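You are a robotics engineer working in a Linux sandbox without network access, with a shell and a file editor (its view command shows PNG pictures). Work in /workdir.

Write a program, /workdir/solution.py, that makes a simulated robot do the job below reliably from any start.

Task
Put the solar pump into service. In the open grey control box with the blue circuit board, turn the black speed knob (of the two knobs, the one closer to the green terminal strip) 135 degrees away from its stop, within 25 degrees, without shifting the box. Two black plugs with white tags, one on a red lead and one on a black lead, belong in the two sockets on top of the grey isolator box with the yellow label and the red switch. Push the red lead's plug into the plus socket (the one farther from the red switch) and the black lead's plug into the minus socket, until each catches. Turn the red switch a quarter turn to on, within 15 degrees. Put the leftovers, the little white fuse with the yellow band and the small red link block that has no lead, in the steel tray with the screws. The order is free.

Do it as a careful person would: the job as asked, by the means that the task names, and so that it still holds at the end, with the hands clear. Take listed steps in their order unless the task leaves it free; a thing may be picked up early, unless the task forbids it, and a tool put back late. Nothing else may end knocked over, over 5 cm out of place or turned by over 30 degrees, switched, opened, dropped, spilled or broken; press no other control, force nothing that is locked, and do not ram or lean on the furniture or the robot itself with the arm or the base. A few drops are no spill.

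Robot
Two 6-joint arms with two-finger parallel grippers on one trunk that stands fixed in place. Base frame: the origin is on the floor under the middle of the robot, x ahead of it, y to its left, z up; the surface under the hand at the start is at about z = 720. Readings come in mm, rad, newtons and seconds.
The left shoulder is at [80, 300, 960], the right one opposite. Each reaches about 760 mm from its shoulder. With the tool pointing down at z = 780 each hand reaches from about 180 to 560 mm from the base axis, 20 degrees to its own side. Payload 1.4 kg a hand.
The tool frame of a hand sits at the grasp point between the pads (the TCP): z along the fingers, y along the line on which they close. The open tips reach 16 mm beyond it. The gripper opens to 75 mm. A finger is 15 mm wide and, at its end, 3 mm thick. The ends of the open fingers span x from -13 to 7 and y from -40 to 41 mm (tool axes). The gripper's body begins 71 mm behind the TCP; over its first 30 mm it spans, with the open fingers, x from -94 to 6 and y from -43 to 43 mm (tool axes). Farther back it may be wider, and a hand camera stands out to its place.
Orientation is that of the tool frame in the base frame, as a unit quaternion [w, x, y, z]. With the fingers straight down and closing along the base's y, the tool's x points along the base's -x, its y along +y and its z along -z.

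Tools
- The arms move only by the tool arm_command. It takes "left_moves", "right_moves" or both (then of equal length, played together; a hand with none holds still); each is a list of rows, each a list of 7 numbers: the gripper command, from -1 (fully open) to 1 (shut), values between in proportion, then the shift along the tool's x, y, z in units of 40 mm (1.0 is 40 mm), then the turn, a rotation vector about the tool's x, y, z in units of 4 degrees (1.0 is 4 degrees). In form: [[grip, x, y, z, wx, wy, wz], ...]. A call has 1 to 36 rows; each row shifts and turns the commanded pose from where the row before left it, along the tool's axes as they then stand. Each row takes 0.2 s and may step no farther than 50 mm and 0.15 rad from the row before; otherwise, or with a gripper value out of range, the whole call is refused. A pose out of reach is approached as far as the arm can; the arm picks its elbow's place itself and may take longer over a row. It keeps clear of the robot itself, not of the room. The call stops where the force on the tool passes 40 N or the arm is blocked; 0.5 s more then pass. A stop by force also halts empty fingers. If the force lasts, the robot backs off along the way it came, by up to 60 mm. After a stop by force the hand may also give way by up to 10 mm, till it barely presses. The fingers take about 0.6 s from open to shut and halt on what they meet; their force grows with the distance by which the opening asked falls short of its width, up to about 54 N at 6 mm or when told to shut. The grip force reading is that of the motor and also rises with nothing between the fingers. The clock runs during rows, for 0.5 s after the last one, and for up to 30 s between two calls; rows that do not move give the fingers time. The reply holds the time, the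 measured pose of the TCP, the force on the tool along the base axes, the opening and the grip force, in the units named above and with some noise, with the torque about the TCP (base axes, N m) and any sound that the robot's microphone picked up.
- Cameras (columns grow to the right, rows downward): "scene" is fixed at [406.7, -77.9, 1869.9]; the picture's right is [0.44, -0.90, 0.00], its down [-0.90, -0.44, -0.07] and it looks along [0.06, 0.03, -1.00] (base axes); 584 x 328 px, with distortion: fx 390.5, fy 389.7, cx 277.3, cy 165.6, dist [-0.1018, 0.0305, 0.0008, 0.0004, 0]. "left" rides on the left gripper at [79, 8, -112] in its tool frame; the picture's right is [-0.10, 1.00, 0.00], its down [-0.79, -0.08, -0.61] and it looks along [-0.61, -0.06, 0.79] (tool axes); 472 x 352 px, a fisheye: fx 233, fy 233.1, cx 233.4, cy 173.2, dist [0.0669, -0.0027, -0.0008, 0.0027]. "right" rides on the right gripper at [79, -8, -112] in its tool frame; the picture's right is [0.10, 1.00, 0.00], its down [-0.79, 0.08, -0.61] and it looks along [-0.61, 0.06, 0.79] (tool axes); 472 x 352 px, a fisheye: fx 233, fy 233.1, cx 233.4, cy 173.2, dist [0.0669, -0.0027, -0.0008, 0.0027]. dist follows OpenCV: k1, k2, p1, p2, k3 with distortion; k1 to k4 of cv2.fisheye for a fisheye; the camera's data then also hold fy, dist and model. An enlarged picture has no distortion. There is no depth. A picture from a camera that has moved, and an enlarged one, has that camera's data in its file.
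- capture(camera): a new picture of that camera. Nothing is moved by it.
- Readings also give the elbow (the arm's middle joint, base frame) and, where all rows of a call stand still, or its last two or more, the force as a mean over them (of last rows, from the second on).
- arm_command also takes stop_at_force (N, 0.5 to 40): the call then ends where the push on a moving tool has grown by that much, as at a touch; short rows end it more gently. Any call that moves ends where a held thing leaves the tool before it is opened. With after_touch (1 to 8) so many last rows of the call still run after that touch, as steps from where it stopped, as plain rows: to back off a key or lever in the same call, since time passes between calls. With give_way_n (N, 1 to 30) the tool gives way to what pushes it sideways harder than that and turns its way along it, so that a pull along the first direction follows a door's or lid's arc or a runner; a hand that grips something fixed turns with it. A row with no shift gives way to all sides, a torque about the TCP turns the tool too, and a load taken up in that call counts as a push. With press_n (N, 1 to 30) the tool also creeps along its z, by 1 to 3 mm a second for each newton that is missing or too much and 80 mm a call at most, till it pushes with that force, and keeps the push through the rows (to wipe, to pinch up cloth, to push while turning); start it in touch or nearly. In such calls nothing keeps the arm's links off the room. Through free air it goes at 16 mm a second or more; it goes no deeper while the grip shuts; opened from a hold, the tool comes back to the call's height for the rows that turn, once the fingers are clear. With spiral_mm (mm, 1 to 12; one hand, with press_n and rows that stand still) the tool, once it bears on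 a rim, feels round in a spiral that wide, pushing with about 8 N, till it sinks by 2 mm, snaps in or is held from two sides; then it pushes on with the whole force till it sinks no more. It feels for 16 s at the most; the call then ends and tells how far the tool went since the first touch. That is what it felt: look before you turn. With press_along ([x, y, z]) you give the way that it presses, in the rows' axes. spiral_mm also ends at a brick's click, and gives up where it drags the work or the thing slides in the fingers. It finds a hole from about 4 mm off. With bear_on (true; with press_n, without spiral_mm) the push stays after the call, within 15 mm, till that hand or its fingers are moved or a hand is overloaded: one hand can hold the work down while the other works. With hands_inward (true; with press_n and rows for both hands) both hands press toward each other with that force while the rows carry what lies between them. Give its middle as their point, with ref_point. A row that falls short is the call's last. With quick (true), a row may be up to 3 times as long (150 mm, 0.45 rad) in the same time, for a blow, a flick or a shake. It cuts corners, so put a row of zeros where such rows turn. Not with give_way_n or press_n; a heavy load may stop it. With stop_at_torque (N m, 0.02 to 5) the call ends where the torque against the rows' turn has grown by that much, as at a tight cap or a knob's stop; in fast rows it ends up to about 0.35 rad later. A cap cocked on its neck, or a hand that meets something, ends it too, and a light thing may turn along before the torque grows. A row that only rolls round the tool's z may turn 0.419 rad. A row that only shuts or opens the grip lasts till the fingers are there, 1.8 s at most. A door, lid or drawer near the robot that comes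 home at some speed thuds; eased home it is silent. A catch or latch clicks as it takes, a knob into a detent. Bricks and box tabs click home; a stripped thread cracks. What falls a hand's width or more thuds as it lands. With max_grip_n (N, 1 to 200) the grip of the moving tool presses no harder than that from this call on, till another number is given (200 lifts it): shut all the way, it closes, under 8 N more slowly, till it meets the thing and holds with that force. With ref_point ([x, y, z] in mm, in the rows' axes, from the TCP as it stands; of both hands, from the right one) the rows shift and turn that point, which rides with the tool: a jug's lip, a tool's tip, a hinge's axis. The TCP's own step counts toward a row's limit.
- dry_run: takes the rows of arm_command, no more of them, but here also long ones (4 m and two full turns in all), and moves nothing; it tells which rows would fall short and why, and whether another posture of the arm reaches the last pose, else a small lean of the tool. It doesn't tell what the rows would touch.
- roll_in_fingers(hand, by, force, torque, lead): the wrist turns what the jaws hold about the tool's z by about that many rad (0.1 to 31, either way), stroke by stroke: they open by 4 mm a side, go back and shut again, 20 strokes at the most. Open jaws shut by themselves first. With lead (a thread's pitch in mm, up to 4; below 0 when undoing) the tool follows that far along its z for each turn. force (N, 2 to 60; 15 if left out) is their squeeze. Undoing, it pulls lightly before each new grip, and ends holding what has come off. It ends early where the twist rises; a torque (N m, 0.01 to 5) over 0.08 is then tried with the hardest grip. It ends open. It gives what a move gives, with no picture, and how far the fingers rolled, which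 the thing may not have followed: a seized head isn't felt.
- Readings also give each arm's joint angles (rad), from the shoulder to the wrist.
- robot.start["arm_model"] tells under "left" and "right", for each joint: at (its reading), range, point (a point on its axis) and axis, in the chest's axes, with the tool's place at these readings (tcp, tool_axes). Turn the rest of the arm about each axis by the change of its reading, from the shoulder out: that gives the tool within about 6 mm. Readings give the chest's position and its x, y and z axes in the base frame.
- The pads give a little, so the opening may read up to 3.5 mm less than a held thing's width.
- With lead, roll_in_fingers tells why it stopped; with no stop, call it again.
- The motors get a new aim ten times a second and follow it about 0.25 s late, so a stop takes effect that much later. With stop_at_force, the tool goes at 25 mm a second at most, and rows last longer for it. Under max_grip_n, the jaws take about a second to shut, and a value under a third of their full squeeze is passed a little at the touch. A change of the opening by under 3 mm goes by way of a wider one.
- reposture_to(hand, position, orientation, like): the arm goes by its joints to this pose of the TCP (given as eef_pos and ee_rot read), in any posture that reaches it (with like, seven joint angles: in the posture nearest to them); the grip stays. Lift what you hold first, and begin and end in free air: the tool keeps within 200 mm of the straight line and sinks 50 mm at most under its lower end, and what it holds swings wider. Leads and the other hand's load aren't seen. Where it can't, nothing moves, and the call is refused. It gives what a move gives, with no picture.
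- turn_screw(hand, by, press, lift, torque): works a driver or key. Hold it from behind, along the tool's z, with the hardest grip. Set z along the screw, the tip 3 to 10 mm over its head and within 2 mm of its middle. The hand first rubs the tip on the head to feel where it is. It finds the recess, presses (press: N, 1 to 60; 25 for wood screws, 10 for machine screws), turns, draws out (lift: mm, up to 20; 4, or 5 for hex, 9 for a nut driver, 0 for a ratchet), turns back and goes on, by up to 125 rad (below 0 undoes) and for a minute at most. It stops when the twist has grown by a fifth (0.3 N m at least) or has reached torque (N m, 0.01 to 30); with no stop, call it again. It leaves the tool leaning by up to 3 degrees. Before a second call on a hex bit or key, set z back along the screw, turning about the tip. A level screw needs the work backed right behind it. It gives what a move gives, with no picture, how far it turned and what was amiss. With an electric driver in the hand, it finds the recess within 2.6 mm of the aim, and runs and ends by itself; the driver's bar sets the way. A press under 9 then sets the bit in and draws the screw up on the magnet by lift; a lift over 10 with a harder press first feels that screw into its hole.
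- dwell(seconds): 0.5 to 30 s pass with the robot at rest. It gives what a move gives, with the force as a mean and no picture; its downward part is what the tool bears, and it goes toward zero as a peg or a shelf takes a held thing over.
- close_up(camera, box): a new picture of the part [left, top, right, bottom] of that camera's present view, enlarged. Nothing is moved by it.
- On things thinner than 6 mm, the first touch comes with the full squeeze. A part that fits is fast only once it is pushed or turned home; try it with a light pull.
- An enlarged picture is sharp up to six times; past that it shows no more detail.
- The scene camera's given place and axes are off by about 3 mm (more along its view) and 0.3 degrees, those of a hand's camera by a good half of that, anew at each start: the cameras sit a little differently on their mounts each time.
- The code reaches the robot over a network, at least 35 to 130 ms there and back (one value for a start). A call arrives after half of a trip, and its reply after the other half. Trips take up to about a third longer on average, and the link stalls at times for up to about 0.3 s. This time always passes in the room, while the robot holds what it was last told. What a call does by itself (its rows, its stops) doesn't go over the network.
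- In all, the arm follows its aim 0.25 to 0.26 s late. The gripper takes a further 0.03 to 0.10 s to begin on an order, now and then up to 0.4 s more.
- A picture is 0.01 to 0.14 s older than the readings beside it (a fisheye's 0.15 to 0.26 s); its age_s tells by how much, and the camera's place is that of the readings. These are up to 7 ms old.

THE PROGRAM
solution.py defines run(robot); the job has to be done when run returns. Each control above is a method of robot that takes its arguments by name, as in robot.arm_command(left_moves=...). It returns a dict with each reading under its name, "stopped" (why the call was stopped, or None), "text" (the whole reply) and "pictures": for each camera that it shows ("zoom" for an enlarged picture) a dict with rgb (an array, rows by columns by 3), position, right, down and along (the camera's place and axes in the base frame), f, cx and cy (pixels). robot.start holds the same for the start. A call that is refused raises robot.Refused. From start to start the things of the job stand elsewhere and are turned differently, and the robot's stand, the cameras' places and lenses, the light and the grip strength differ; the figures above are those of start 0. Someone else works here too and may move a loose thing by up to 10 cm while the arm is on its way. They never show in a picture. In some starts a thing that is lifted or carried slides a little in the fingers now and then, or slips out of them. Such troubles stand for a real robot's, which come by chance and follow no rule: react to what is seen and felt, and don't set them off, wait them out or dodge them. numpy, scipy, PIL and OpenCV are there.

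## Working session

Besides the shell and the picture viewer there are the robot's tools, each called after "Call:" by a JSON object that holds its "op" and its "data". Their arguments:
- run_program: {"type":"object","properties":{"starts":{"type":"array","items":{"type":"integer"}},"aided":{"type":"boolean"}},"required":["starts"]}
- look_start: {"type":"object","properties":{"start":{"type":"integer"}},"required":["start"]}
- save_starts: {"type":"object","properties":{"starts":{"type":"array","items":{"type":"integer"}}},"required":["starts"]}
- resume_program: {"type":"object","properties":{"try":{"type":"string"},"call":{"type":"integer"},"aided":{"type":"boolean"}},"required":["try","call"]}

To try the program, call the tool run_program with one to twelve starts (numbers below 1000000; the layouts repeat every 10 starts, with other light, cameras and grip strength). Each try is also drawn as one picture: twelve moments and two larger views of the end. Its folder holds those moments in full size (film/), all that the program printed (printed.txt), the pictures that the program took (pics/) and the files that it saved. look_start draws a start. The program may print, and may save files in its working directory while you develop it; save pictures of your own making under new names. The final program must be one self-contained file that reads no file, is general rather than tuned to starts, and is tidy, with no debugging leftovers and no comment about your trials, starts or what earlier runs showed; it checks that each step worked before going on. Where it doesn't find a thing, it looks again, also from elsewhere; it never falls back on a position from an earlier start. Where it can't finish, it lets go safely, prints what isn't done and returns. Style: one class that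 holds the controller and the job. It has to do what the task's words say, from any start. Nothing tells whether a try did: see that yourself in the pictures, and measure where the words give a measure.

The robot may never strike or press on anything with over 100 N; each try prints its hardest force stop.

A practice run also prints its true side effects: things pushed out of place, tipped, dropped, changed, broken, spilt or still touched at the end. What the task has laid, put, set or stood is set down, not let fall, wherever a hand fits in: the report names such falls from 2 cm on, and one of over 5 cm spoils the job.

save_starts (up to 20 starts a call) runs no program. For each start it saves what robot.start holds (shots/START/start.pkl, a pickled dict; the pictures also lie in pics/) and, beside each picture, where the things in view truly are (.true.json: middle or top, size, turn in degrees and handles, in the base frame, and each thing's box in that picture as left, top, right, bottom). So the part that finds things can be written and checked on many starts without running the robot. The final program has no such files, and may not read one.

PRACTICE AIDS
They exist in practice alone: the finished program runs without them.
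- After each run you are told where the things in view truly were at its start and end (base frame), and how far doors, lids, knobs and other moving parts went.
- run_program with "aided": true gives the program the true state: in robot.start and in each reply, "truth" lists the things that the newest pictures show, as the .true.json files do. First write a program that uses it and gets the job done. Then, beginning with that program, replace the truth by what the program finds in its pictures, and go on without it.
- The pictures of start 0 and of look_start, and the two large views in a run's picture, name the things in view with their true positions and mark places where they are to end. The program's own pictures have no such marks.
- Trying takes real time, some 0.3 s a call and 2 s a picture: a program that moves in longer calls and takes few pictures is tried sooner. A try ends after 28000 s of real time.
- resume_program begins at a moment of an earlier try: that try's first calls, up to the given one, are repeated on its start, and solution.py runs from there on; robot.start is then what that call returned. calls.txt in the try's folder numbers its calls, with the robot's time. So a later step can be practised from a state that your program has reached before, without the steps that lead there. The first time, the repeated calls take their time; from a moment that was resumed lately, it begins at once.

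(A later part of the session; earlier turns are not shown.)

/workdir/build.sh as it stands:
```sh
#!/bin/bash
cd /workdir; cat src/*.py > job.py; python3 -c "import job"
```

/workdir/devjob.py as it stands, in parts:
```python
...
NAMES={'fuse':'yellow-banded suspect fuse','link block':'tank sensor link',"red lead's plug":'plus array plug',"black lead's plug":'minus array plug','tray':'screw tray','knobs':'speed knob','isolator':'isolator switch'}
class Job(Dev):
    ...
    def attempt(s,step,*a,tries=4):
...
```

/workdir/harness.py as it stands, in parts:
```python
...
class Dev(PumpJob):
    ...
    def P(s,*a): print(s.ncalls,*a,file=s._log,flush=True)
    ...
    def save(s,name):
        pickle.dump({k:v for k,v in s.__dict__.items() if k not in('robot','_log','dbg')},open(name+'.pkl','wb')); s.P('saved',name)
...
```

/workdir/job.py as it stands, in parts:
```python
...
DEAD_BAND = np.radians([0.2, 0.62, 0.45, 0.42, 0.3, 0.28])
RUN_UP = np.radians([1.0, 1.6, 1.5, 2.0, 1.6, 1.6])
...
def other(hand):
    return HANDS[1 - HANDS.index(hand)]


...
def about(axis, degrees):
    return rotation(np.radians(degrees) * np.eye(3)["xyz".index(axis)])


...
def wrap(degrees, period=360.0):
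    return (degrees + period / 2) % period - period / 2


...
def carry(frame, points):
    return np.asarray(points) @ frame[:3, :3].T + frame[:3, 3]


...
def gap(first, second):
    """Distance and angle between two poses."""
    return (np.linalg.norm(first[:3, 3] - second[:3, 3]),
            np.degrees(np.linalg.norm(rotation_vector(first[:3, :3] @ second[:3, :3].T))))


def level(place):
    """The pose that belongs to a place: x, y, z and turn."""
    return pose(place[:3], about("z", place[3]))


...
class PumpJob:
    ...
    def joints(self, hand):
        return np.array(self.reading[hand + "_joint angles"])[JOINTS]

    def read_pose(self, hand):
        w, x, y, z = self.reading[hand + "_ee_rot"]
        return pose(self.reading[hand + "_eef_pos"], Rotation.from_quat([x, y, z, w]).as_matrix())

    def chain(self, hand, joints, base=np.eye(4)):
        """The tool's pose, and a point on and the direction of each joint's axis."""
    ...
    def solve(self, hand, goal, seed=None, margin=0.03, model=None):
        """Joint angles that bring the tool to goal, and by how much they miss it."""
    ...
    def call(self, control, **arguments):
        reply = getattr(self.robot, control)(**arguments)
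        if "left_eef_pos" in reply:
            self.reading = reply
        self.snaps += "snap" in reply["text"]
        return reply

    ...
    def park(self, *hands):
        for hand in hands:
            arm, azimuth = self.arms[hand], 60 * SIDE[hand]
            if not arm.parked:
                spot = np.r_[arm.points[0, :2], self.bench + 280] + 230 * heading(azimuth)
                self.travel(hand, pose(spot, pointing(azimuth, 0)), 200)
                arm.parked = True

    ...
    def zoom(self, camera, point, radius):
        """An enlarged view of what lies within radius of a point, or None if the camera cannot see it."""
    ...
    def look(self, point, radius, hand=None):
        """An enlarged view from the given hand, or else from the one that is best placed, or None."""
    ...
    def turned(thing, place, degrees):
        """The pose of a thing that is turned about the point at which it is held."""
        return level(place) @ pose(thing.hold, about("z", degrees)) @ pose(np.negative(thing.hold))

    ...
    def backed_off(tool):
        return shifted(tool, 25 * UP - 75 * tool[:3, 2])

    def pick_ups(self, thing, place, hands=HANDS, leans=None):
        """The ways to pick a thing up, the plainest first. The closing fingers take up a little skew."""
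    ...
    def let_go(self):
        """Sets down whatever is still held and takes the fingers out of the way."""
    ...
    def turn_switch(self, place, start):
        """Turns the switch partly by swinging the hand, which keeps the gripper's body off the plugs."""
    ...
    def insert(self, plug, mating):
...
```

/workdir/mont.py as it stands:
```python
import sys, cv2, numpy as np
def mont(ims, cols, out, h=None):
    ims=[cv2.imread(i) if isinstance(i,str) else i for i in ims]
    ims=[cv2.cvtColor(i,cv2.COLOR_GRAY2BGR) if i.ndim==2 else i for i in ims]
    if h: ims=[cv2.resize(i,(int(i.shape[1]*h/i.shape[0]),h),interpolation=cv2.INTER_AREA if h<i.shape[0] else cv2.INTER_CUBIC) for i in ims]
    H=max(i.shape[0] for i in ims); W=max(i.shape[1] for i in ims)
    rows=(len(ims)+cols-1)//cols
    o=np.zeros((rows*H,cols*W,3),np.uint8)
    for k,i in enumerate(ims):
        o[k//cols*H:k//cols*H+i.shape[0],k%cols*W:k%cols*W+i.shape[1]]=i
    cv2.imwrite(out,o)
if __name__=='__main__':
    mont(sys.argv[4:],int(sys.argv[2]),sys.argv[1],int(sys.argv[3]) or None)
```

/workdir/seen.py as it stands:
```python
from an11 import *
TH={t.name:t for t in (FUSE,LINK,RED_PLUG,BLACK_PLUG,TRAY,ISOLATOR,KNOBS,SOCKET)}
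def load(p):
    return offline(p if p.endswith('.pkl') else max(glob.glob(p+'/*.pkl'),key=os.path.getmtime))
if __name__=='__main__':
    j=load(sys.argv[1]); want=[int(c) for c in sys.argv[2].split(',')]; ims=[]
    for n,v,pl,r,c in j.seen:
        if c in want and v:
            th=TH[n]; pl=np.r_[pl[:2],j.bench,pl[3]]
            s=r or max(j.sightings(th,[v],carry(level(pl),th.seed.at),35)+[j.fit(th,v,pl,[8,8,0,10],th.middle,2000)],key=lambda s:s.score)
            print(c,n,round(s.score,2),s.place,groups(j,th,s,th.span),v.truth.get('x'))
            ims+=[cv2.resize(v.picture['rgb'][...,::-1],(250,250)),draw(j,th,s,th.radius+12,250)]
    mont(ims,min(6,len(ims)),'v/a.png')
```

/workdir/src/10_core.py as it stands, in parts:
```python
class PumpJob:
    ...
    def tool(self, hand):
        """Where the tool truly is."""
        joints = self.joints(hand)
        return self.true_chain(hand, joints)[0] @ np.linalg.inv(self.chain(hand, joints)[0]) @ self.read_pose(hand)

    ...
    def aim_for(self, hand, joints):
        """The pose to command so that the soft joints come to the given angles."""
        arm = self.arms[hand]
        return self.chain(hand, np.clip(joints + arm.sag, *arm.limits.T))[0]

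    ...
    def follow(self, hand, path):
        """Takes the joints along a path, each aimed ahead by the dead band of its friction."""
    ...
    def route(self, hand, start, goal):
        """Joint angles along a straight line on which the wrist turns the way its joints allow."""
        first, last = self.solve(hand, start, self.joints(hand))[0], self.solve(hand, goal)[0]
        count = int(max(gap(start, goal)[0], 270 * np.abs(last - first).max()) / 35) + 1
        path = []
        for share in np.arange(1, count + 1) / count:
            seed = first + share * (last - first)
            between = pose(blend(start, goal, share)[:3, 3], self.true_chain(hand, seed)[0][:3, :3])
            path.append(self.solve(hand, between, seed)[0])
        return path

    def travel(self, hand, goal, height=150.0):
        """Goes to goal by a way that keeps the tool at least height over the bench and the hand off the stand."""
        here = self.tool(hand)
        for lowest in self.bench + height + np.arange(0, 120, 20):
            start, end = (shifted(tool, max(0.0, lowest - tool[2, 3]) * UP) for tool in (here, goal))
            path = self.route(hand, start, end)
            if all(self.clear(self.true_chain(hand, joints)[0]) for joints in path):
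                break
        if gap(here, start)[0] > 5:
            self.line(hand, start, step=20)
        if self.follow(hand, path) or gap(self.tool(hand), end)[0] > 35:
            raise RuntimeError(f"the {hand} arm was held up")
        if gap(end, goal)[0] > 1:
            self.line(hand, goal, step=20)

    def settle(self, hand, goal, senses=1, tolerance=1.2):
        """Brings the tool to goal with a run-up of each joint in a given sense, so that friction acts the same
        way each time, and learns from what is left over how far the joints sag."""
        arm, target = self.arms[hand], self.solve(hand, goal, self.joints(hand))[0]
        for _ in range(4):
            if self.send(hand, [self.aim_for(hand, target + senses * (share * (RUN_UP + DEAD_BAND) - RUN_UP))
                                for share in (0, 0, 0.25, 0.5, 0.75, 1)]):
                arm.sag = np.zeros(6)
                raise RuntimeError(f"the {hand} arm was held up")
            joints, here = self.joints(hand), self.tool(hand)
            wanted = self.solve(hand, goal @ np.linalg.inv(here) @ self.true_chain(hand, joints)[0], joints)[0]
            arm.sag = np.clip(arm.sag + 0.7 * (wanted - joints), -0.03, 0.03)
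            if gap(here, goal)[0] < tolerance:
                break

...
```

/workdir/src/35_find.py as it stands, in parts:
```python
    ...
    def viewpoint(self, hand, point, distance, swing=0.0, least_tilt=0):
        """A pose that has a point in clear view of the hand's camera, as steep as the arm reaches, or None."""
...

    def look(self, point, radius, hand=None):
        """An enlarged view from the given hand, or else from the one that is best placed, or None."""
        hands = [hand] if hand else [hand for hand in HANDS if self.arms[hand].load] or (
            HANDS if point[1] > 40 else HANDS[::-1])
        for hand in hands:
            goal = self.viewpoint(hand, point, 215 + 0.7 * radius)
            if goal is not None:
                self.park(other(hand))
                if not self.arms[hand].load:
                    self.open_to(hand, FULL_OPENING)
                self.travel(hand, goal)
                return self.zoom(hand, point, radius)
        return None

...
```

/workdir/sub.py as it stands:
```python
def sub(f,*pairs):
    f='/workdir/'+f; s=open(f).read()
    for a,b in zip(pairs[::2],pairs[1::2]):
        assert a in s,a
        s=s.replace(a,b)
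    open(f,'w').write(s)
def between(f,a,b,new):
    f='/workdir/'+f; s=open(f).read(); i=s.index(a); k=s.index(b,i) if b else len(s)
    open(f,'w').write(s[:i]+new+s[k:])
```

View /workdir/v/a.png

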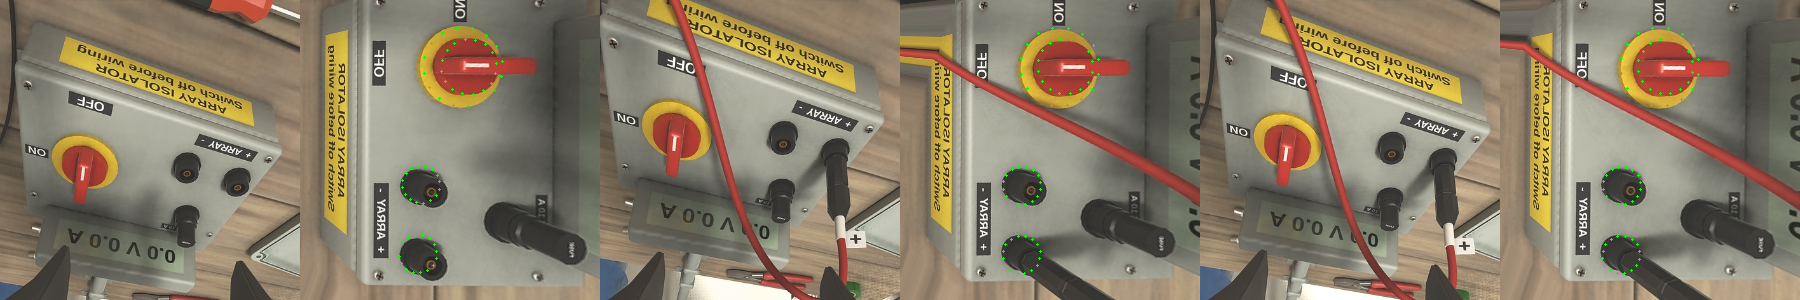

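```bash
cd /workdir && cat > an24.py <<'EOF'
from seen import *
for r in ('029_start23','029_start15','029_start16','026_start14'):
    j=load('runs/'+r)
    for h in HANDS:
        o=[]
        for v in j.allviews:
            if v.camera==h and v.call in j.trace and v.call>80:
                T=j.chain(h,v.joints)[0]; A=j.trace[v.call][h][0]; o.append((*gap(A,T),*(A[:3,3]-T[:3,3])))
        o=np.array(o); print(r,h,'gap med',np.median(o,0),'max',o[:,:2].max(0),'sag',np.degrees(j.arms[h].sag))
j=load('runs/029_start23')
for c in (265,300,340,345,347,348,349,350,352,365,380,386,387): print(c,np.degrees(j.trace[c]['more'][0]['right']['sag']),end=';')
EOF
python3 an24.py; sed -n '346,352p;386,389p' runs/029_start23/calls.txt | tr '\n' ';'; head -c 600 runs/029_start23/printed.txt
```

```text
029_start23 left gap med [ 5.5  0.8 -0.8 -0.6 -3.7] max [9.8 1.2] sag [-0.1  0.1 -0.7  0.4 -0.1  0.1]
029_start23 right gap med [ 6.2  0.9 -0.5 -0.3  0.3] max [19.4  2.5] sag [ 0.   0.1  0.  -0.2 -0.1 -0. ]
029_start15 left gap med [ 5.1  0.8  0.1  0.8 -2.7] max [9.2 1.8] sag [ 0.   0.2 -0.4  0.2  0.2  0.1]
029_start15 right gap med [ 5.1  0.8 -1.5  0.5 -3.8] max [37.3  3.7] sag [ 0.   0.   0.6 -0.4 -0.1 -0. ]
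029_start16 left gap med [ 5.8  0.9 -0.1 -2.9 -3.2] max [8.4 1.3] sag [0. 0. 0. 0. 0. 0.]
029_start16 right gap med [ 4.3  0.7  0.1 -0.4 -2. ] max [22.5  2.8] sag [-0.2  0.  -0.4  0.7  0.3 -0.1]
026_start14 left gap med [ 6.2  1.  -0.9  0.1 -5.2] max [15.4  2.4] sag [-0.  -0.4  0.5  0.4 -0.2 -0.3]
026_start14 right gap med [ 4.9  0.5  0.6 -0.5 -3.6] max [8.8 1.6] sag [-0.1  0.5 -0.3  0.5 -0.1 -0. ]
265 [-0.  -0.2 -0.  -0.8  0.  -0.1];300 [-0.  -0.2 -0.  -0.8  0.  -0.1];340 [-0.  -0.2 -0.  -0.8  0.  -0.1];345 [-0.  -0.2 -0.  -0.8  0.  -0.1];347 [-0.  -0.2 -0.  -0.8  0.  -0.1];348 [-0.  -0.2 -0.  -0.8  0.  -0.1];349 [-0.  -0.2 -0.  -0.8  0.  -0.1];350 [-0.  -0.2 -0.  -0.8  0.  -0.1];352 [-0.  -0.2 -0.  -0.8  0.  -0.1];365 [ 0.   0.1  0.  -0.2 -0.1 -0. ];380 [ 0.   0.1  0.  -0.2 -0.1 -0. ];386 [ 0.   0.1  0.  -0.2 -0.1 -0. ];387 [ 0.   0.1  0.  -0.2 -0.1 -0. ];346 724.2 s close_up;347 726.4 s arm_command;348 729.3 s arm_command;349 730.1 s reposture_to;350 731.5 s arm_command;351 732.3 s reposture_to;352 733.9 s arm_command;386 789.6 s close_up;387 794.4 s arm_command;388 795.2 s arm_command;389 796.8 s arm_command;
```

```bash
cd /workdir && ls runs/029_start23/*.pkl && cat > solution.py <<'EOF'
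import sys; sys.path.insert(0,'/workdir')
from devjob import *
def run(robot):
    j=Job(robot,'/workdir/runs/029_start23/c423.pkl',345); h='right'; a=j.arms[h]
    send=j.send
    def spy(hand,aims,*x,**k):
        r=send(hand,aims,*x,**k)
        if aims:
            q=j.joints(hand); j.P('sent',len(aims),r,'aim-q',np.degrees(j.solve(hand,aims[-1],q,0,j.chain)[0]-q),'q',np.degrees(q),'d',aims[-1][:3,3]-j.read_pose(hand)[:3,3],'F',j.reading[hand+'_force'])
        if r: 
            for c in ('scene',hand): cv2.imwrite(f'x{j.ncalls}_{c}.png',j.call('close_up',camera=c,box=[150,80,290,220] if c=='scene' else [0,0,472,352])['pictures']['zoom']['rgb'][...,::-1])
        return r
    j.send=spy
    try: j.turn_switch(np.array([674.5,-225.6,j.bench,0.7]),0)
    except RuntimeError as e: j.P(e)
    for i in range(2):
        try: j.let_go(); j.park(h); j.look(np.array([660,-170,780.]),100,h)
        except RuntimeError as e: j.P(e)
EOF
```

```text
runs/029_start23/c123.pkl
runs/029_start23/c166.pkl
runs/029_start23/c200.pkl
runs/029_start23/c265.pkl
runs/029_start23/c341.pkl
runs/029_start23/c383.pkl
runs/029_start23/c386.pkl
runs/029_start23/c423.pkl
runs/029_start23/c79.pkl
```

Call:
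{"op": "resume_program", "data": {"try": "029_start23", "call": 346, "aided": true}}

```text
start 23: the program ran to its end; ended at 764 s after 28 calls; force stops 0; side effects: none; picture: runs/030_start23/film.png
truly, at the start (base frame, mm): speed knob middle [592.0, 289.0, 773.0], turned to 0.0 degrees (shut 0.0, open 270.0); plus array plug middle [419.0, 29.0, 729.0], turned 0.0 degrees; array isolator box middle [680.0, -180.0, 780.0], turned -90.0 degrees; minus array plug middle [451.0, 270.0, 729.0], turned 171.0 degrees; isolator switch middle [665.0, -228.0, 794.0], turned to 0.0 degrees (shut 0.0, open 90.0); yellow-banded suspect fuse middle [270.0, 142.0, 725.0], turned -86.0 degrees; screw tray middle [306.0, -44.0, 728.0], turned -173.0 degrees; tank sensor link middle [214.0, 20.0, 727.0], turned -90.0 degrees; knurled cover screw middle [307.0, -78.0, 728.0], turned -124.0 degrees; knurled cover screw middle [304.0, -55.0, 728.0], turned -124.0 degrees; knurled cover screw middle [301.0, -32.0, 728.0], turned -124.0 degrees; knurled cover screw middle [298.0, -9.0, 728.0], turned -124.0 degrees; solar gland nut middle [502.0, 392.0, 767.0], turned to 0.0 degrees (shut 0.0, open 180.0); battery gland nut middle [509.0, 416.0, 767.0], turned to 0.0 degrees (shut 0.0, open 180.0); pump gland nut middle [492.0, 358.0, 767.0], turned to 0.0 degrees (shut 0.0, open 180.0); sensor gland nut middle [489.0, 326.0, 767.0], turned to 0.0 degrees (shut 0.0, open 180.0)
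truly, at the end (base frame, mm): speed knob middle [592.0, 289.0, 773.0], turned to 144.1 degrees (shut 0.0, open 270.0); plus array plug middle [636.0, -99.0, 829.0], turned 114.0 degrees; array isolator box middle [680.0, -180.0, 780.0], turned -90.0 degrees; minus array plug middle [379.0, 58.0, 730.0], turned 52.0 degrees; isolator switch middle [665.0, -228.0, 794.0], turned to 0.0 degrees (shut 0.0, open 90.0); yellow-banded suspect fuse middle [335.0, -62.0, 729.0], turned -82.0 degrees; screw tray middle [306.0, -43.0, 728.0], turned -173.0 degrees; tank sensor link middle [332.0, -25.0, 731.0], turned -174.0 degrees; red array lead middle [587.0, -231.0, 773.0]; fuse carrier middle [698.0, -125.0, 799.0], turned -90.0 degrees; terminal screwdriver middle [546.0, -137.0, 732.0], turned 4.0 degrees; P+ fork lug middle [476.0, -104.0, 723.0], turned -157.0 degrees; black test lead middle [655.0, -348.0, 727.0]; black test probe middle [642.0, -400.0, 726.0], turned -87.0 degrees; red test probe middle [642.0, -442.0, 726.0], turned -90.0 degrees; spare cartridge fuse middle [859.0, -270.0, 725.0], turned -98.0 degrees
truly, parts that move: speed knob turns from 0 (shut) to 270 (open) degrees: 0 at the start, 0 to 144.2 on the way, 144.1 at the end; isolator switch turns from 0 (shut) to 90 (open) degrees: 0 at the start, 0 to 0 on the way, 0 at the end; solar gland nut turns from 0 (shut) to 180 (open) degrees: 0 at the start, 0 to 0 on the way, 0 at the end; battery gland nut turns from 0 (shut) to 180 (open) degrees: 0 at the start, 0 to 0 on the way, 0 at the end; pump gland nut turns from 0 (shut) to 180 (open) degrees: 0 at the start, 0 to 0 on the way, 0 at the end; sensor gland nut turns from 0 (shut) to 180 (open) degrees: 0 at the start, 0 to 0 on the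 way, 0 at the end
```

```bash
cd /workdir && cut -c1-200 runs/030_start23/log.txt; ls runs/030_start23/*.png
```

```text
347   >> arm_command stops so far: 1 | stopped in row 9 (right hand): the arm was blocked; the commanded pose is now the measured one
347 sent 8 stopped in row 9 (right hand): the arm was blocked; the commanded pose is now the measured one aim-q [-0.1  2.8 -2.6  3.1  0.5  0.1] q [ 7.6 48.6 75.1  8.2 95.3  6.3] d [ -3.4  -2.3 -19.1] 
349 the right arm was held up
351   >> arm_command stops so far: 2 | stopped in row 1 (right hand): the arm was blocked; the commanded pose is now the measured one
355 sent 4 None aim-q [ 0.4 -0.8  0.6  0.1  0.6  0.5] q [ 7.7 40.2 81.9 13.3 95.2  6.2] d [-2.7  1.6  3.4] F [4.9, 1.1, -1.4]
356 sent 2 None aim-q [ 0.2 -1.1 -0.6  0.6 -0.1  0.1] q [ 7.7 38.9 78.7 17.2 95.1  6.3] d [ 1.3  1.2 12.6] F [1.5, 0.2, -2.7]
357 sent 16 None aim-q [ 0.4  0.3 -0.1  0.1 -0.2  0.2] q [-57.1   3.4  96.8  85.1  90.1   4.4] d [ 1.9  0.3 -0.5] F [-0.7, 2.3, -2.2]
359 sent 16 None aim-q [ 0.4 -3.   3.8 -2.8  0.1  0.1] q [11.2 60.  29.  67.9 89.1  0.4] d [ 0.8  3.6 10.4] F [11.2, 2.0, 1.6]
366 sent 4 None aim-q [ 0.1 -1.6  1.1 -0.9  0.2  0.1] q [11.  58.5 19.1 77.6 89.1  0.4] d [1.2 0.7 9.5] F [7.0, 1.1, 0.3]
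367 sent 15 None aim-q [ 0.1  0.  -1.1  1.  -0.2  0. ] q [-56.8   3.6  97.8  84.1  90.1   4.6] d [0.4 0.3 4.3] F [-2.6, 5.6, -3.8]
369 sent 16 None aim-q [ 0.2 -3.1  3.8 -3.4 -0.2 -0.1] q [11.4 60.1 29.  68.5 89.3  0.6] d [ 4.2  2.4 11.7] F [5.7, 1.1, 0.8]
runs/030_start23/film.png
runs/030_start23/x347_scene.png
runs/030_start23/x348_right.png
runs/030_start23/x351_scene.png
runs/030_start23/x352_right.png
```

```bash
cd /workdir && python3 -c "
from mont import *
import cv2
mont([cv2.resize(cv2.imread('runs/030_start23/'+f),(480,480)) for f in ('x347_scene.png','x348_right.png')],2,'v/a.png')"
```

```text
(no output)
```

View /workdir/v/a.png

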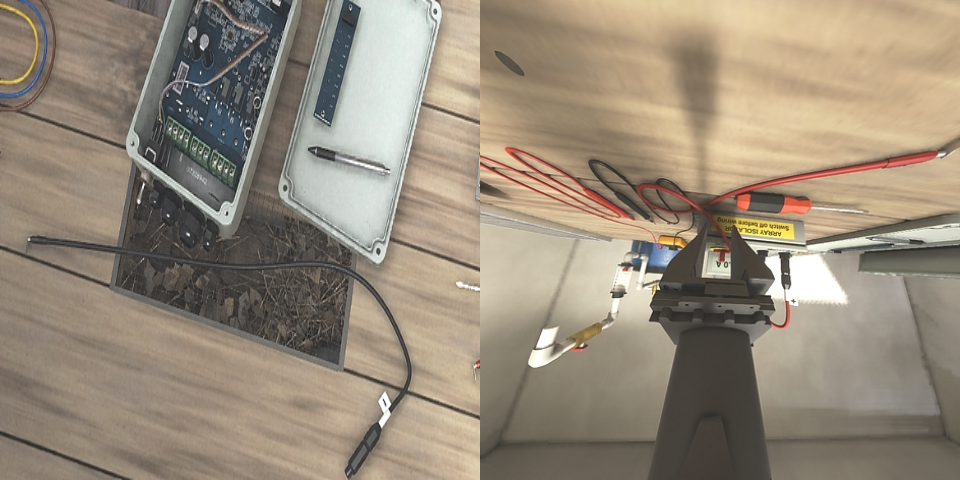

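```bash
cd /workdir && cat > /tmp/p3.py <<'EOF'
import sys; sys.path.insert(0,'/workdir')
from sub import *
sub('src/10_core.py',
'''        """Joint angles along a straight line on which the wrist turns the way its joints allow."""''',
'''        """Joint angles along a straight line on which the wrist turns the way its joints allow, eased at both ends."""''',
'''270 * np.abs(last - first).max()) / 35) + 1
        path = []
        for share in np.arange(1, count + 1) / count:''','''270 * np.abs(last - first).max()) / 26) + 1
        path = []
        for share in np.polyval([-2, 3, 0, 0], np.arange(1, count + 1) / count):''',
'''        if self.follow(hand, path) or gap(self.tool(hand), end)[0] > 35:
            raise RuntimeError(f"the {hand} arm was held up")
''','''        self.check_arrival(hand, end, self.follow(hand, path))
''',
'''    def travel(self''','''    def check_arrival(self, hand, goal, stopped):
        if "force" in (stopped or "") or gap(self.tool(hand), goal)[0] > 35:
            self.arms[hand].sag = np.zeros(6)
            raise RuntimeError(f"the {hand} arm was held up")

    def travel(self''',
'''            if self.send(hand, [self.aim_for(hand, target + senses * (share * (RUN_UP + DEAD_BAND) - RUN_UP))
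                                for share in (0, 0, 0.25, 0.5, 0.75, 1)]):
                arm.sag = np.zeros(6)
                raise RuntimeError(f"the {hand} arm was held up")
''','''            stopped = self.send(hand, [self.aim_for(hand, target + senses * (share * (RUN_UP + DEAD_BAND) - RUN_UP))
                                       for share in (0, 0, 0.25, 0.5, 0.75, 1)])
            self.check_arrival(hand, goal, stopped)
            if stopped:
                continue
''')
sub('src/35_find.py','def look(self, point, radius, hand=None):','def look(self, point, radius, hand=None, swing=0, tilt=0):',
'self.viewpoint(hand, point, 215 + 0.7 * radius)','self.viewpoint(hand, point, 215 + 0.7 * radius, swing, tilt)')
EOF
python3 /tmp/p3.py && ./build.sh && cat >> devjob.py <<'EOF'
OFFS={'fuse':(0,0,90),'link block':(-5,0,90),"red lead's plug":(-47,0,90),"black lead's plug":(-47,0,90),'tray':(0,0,90),'knobs':(0,0,None),'isolator':(0,0,None)}
def true_place(name,truth,bench=720.):
    t=truth.get(NAMES[name])
    if not t: return None
    x,y,d=OFFS[name]; yaw={'knobs':-11.,'isolator':0.}.get(name) if d is None else t['yaw']+d
    return np.r_[(np.array(t['centre'])-about('z',yaw)@[x,y,0])[:2],bench,yaw]
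EOF
python3 - <<'EOF'
import sys; sys.path.insert(0,'/workdir')
from seen import *
from devjob import *
for r in ('026_start11','026_start14','029_start23'):
    j=load('runs/'+r); done=set()
    for n,v,pl,res,c in j.seen:
        if res and n in NAMES and n not in done:
            done.add(n); p=true_place(n,v.truth); print(n[:5],(res.place-p)[:2],round(wrap(res.place[3]-p[3])),end='; ')
    print()
EOF
```

```text
tray [-4.6  1.2] 180; fuse [-1.4 -0.1] -88; link  [-7.8 -1.9] 0; knobs [-3.3 -1.9] -1; isola [-1.3  1.2] 2; red l [-6.3  0.4] 0; black [ 2.  -0.1] 1; 
tray [-2.2  4. ] 180; fuse [-2.7  2.2] -90; link  [-6.  3.] -1; knobs [ 5.4 -1.1] 0; isola [-1.3  2.8] 1; red l [-3.5  4. ] 0; black [7.1 3.3] 0; 
tray [1.1 1.6] -179; fuse [-0.8  0.1] 90; link  [-5.3 -0. ] 0; knobs [1.5 2.5] 0; isola [13.4  6.7] 3; red l [2.6 7.8] 0; black [4.3 4.5] 1; 
```

```bash
cd /workdir && sed -i "s/OFFS={'fuse':(0,0,90),'link block':(-5,0,90)/OFFS={'fuse':(0,0,0),'link block':(0,0,90)/" devjob.py && cat > solution.py <<'EOF'
import sys; sys.path.insert(0,'/workdir')
from devjob import *
def run(robot):
    j=Job(robot); j.saving=False; j.attempt(j.calibrate); j.data=[]
    try:
        for th in (TRAY,ISOLATOR,RED_PLUG,LINK,FUSE,BLACK_PLUG,KNOBS):
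            p=true_place(th.name,j.truth,j.bench)
            if p is None: j.P('no truth',th.name); continue
            m=carry(level(p),th.middle); h='left' if m[1]>40 else 'right'
            for k,(sw,t) in enumerate(((0,0),(35,15))):
                try: v=j.look(m,th.radius+25,None,sw,t)
                except RuntimeError as e: j.P(e); v=None
                if v: j.data.append((th.name,v,p,k))
            if th in (FUSE,RED_PLUG,BLACK_PLUG):
                w=next(j.pick_ups(th,p,[h],[(180,-22)] if th is RED_PLUG else None),None)
                if w:
                    j.park(other(h)); j.travel(h,j.backed_off(j.turned(th,p,w.skew)@w.hold)); v=j.zoom(h,m,th.radius+25)
                    if v: j.data.append((th.name,v,p,2))
    except Exception: j.P(traceback.format_exc())
    j.save('data')
EOF
```

```text
(no output)
```

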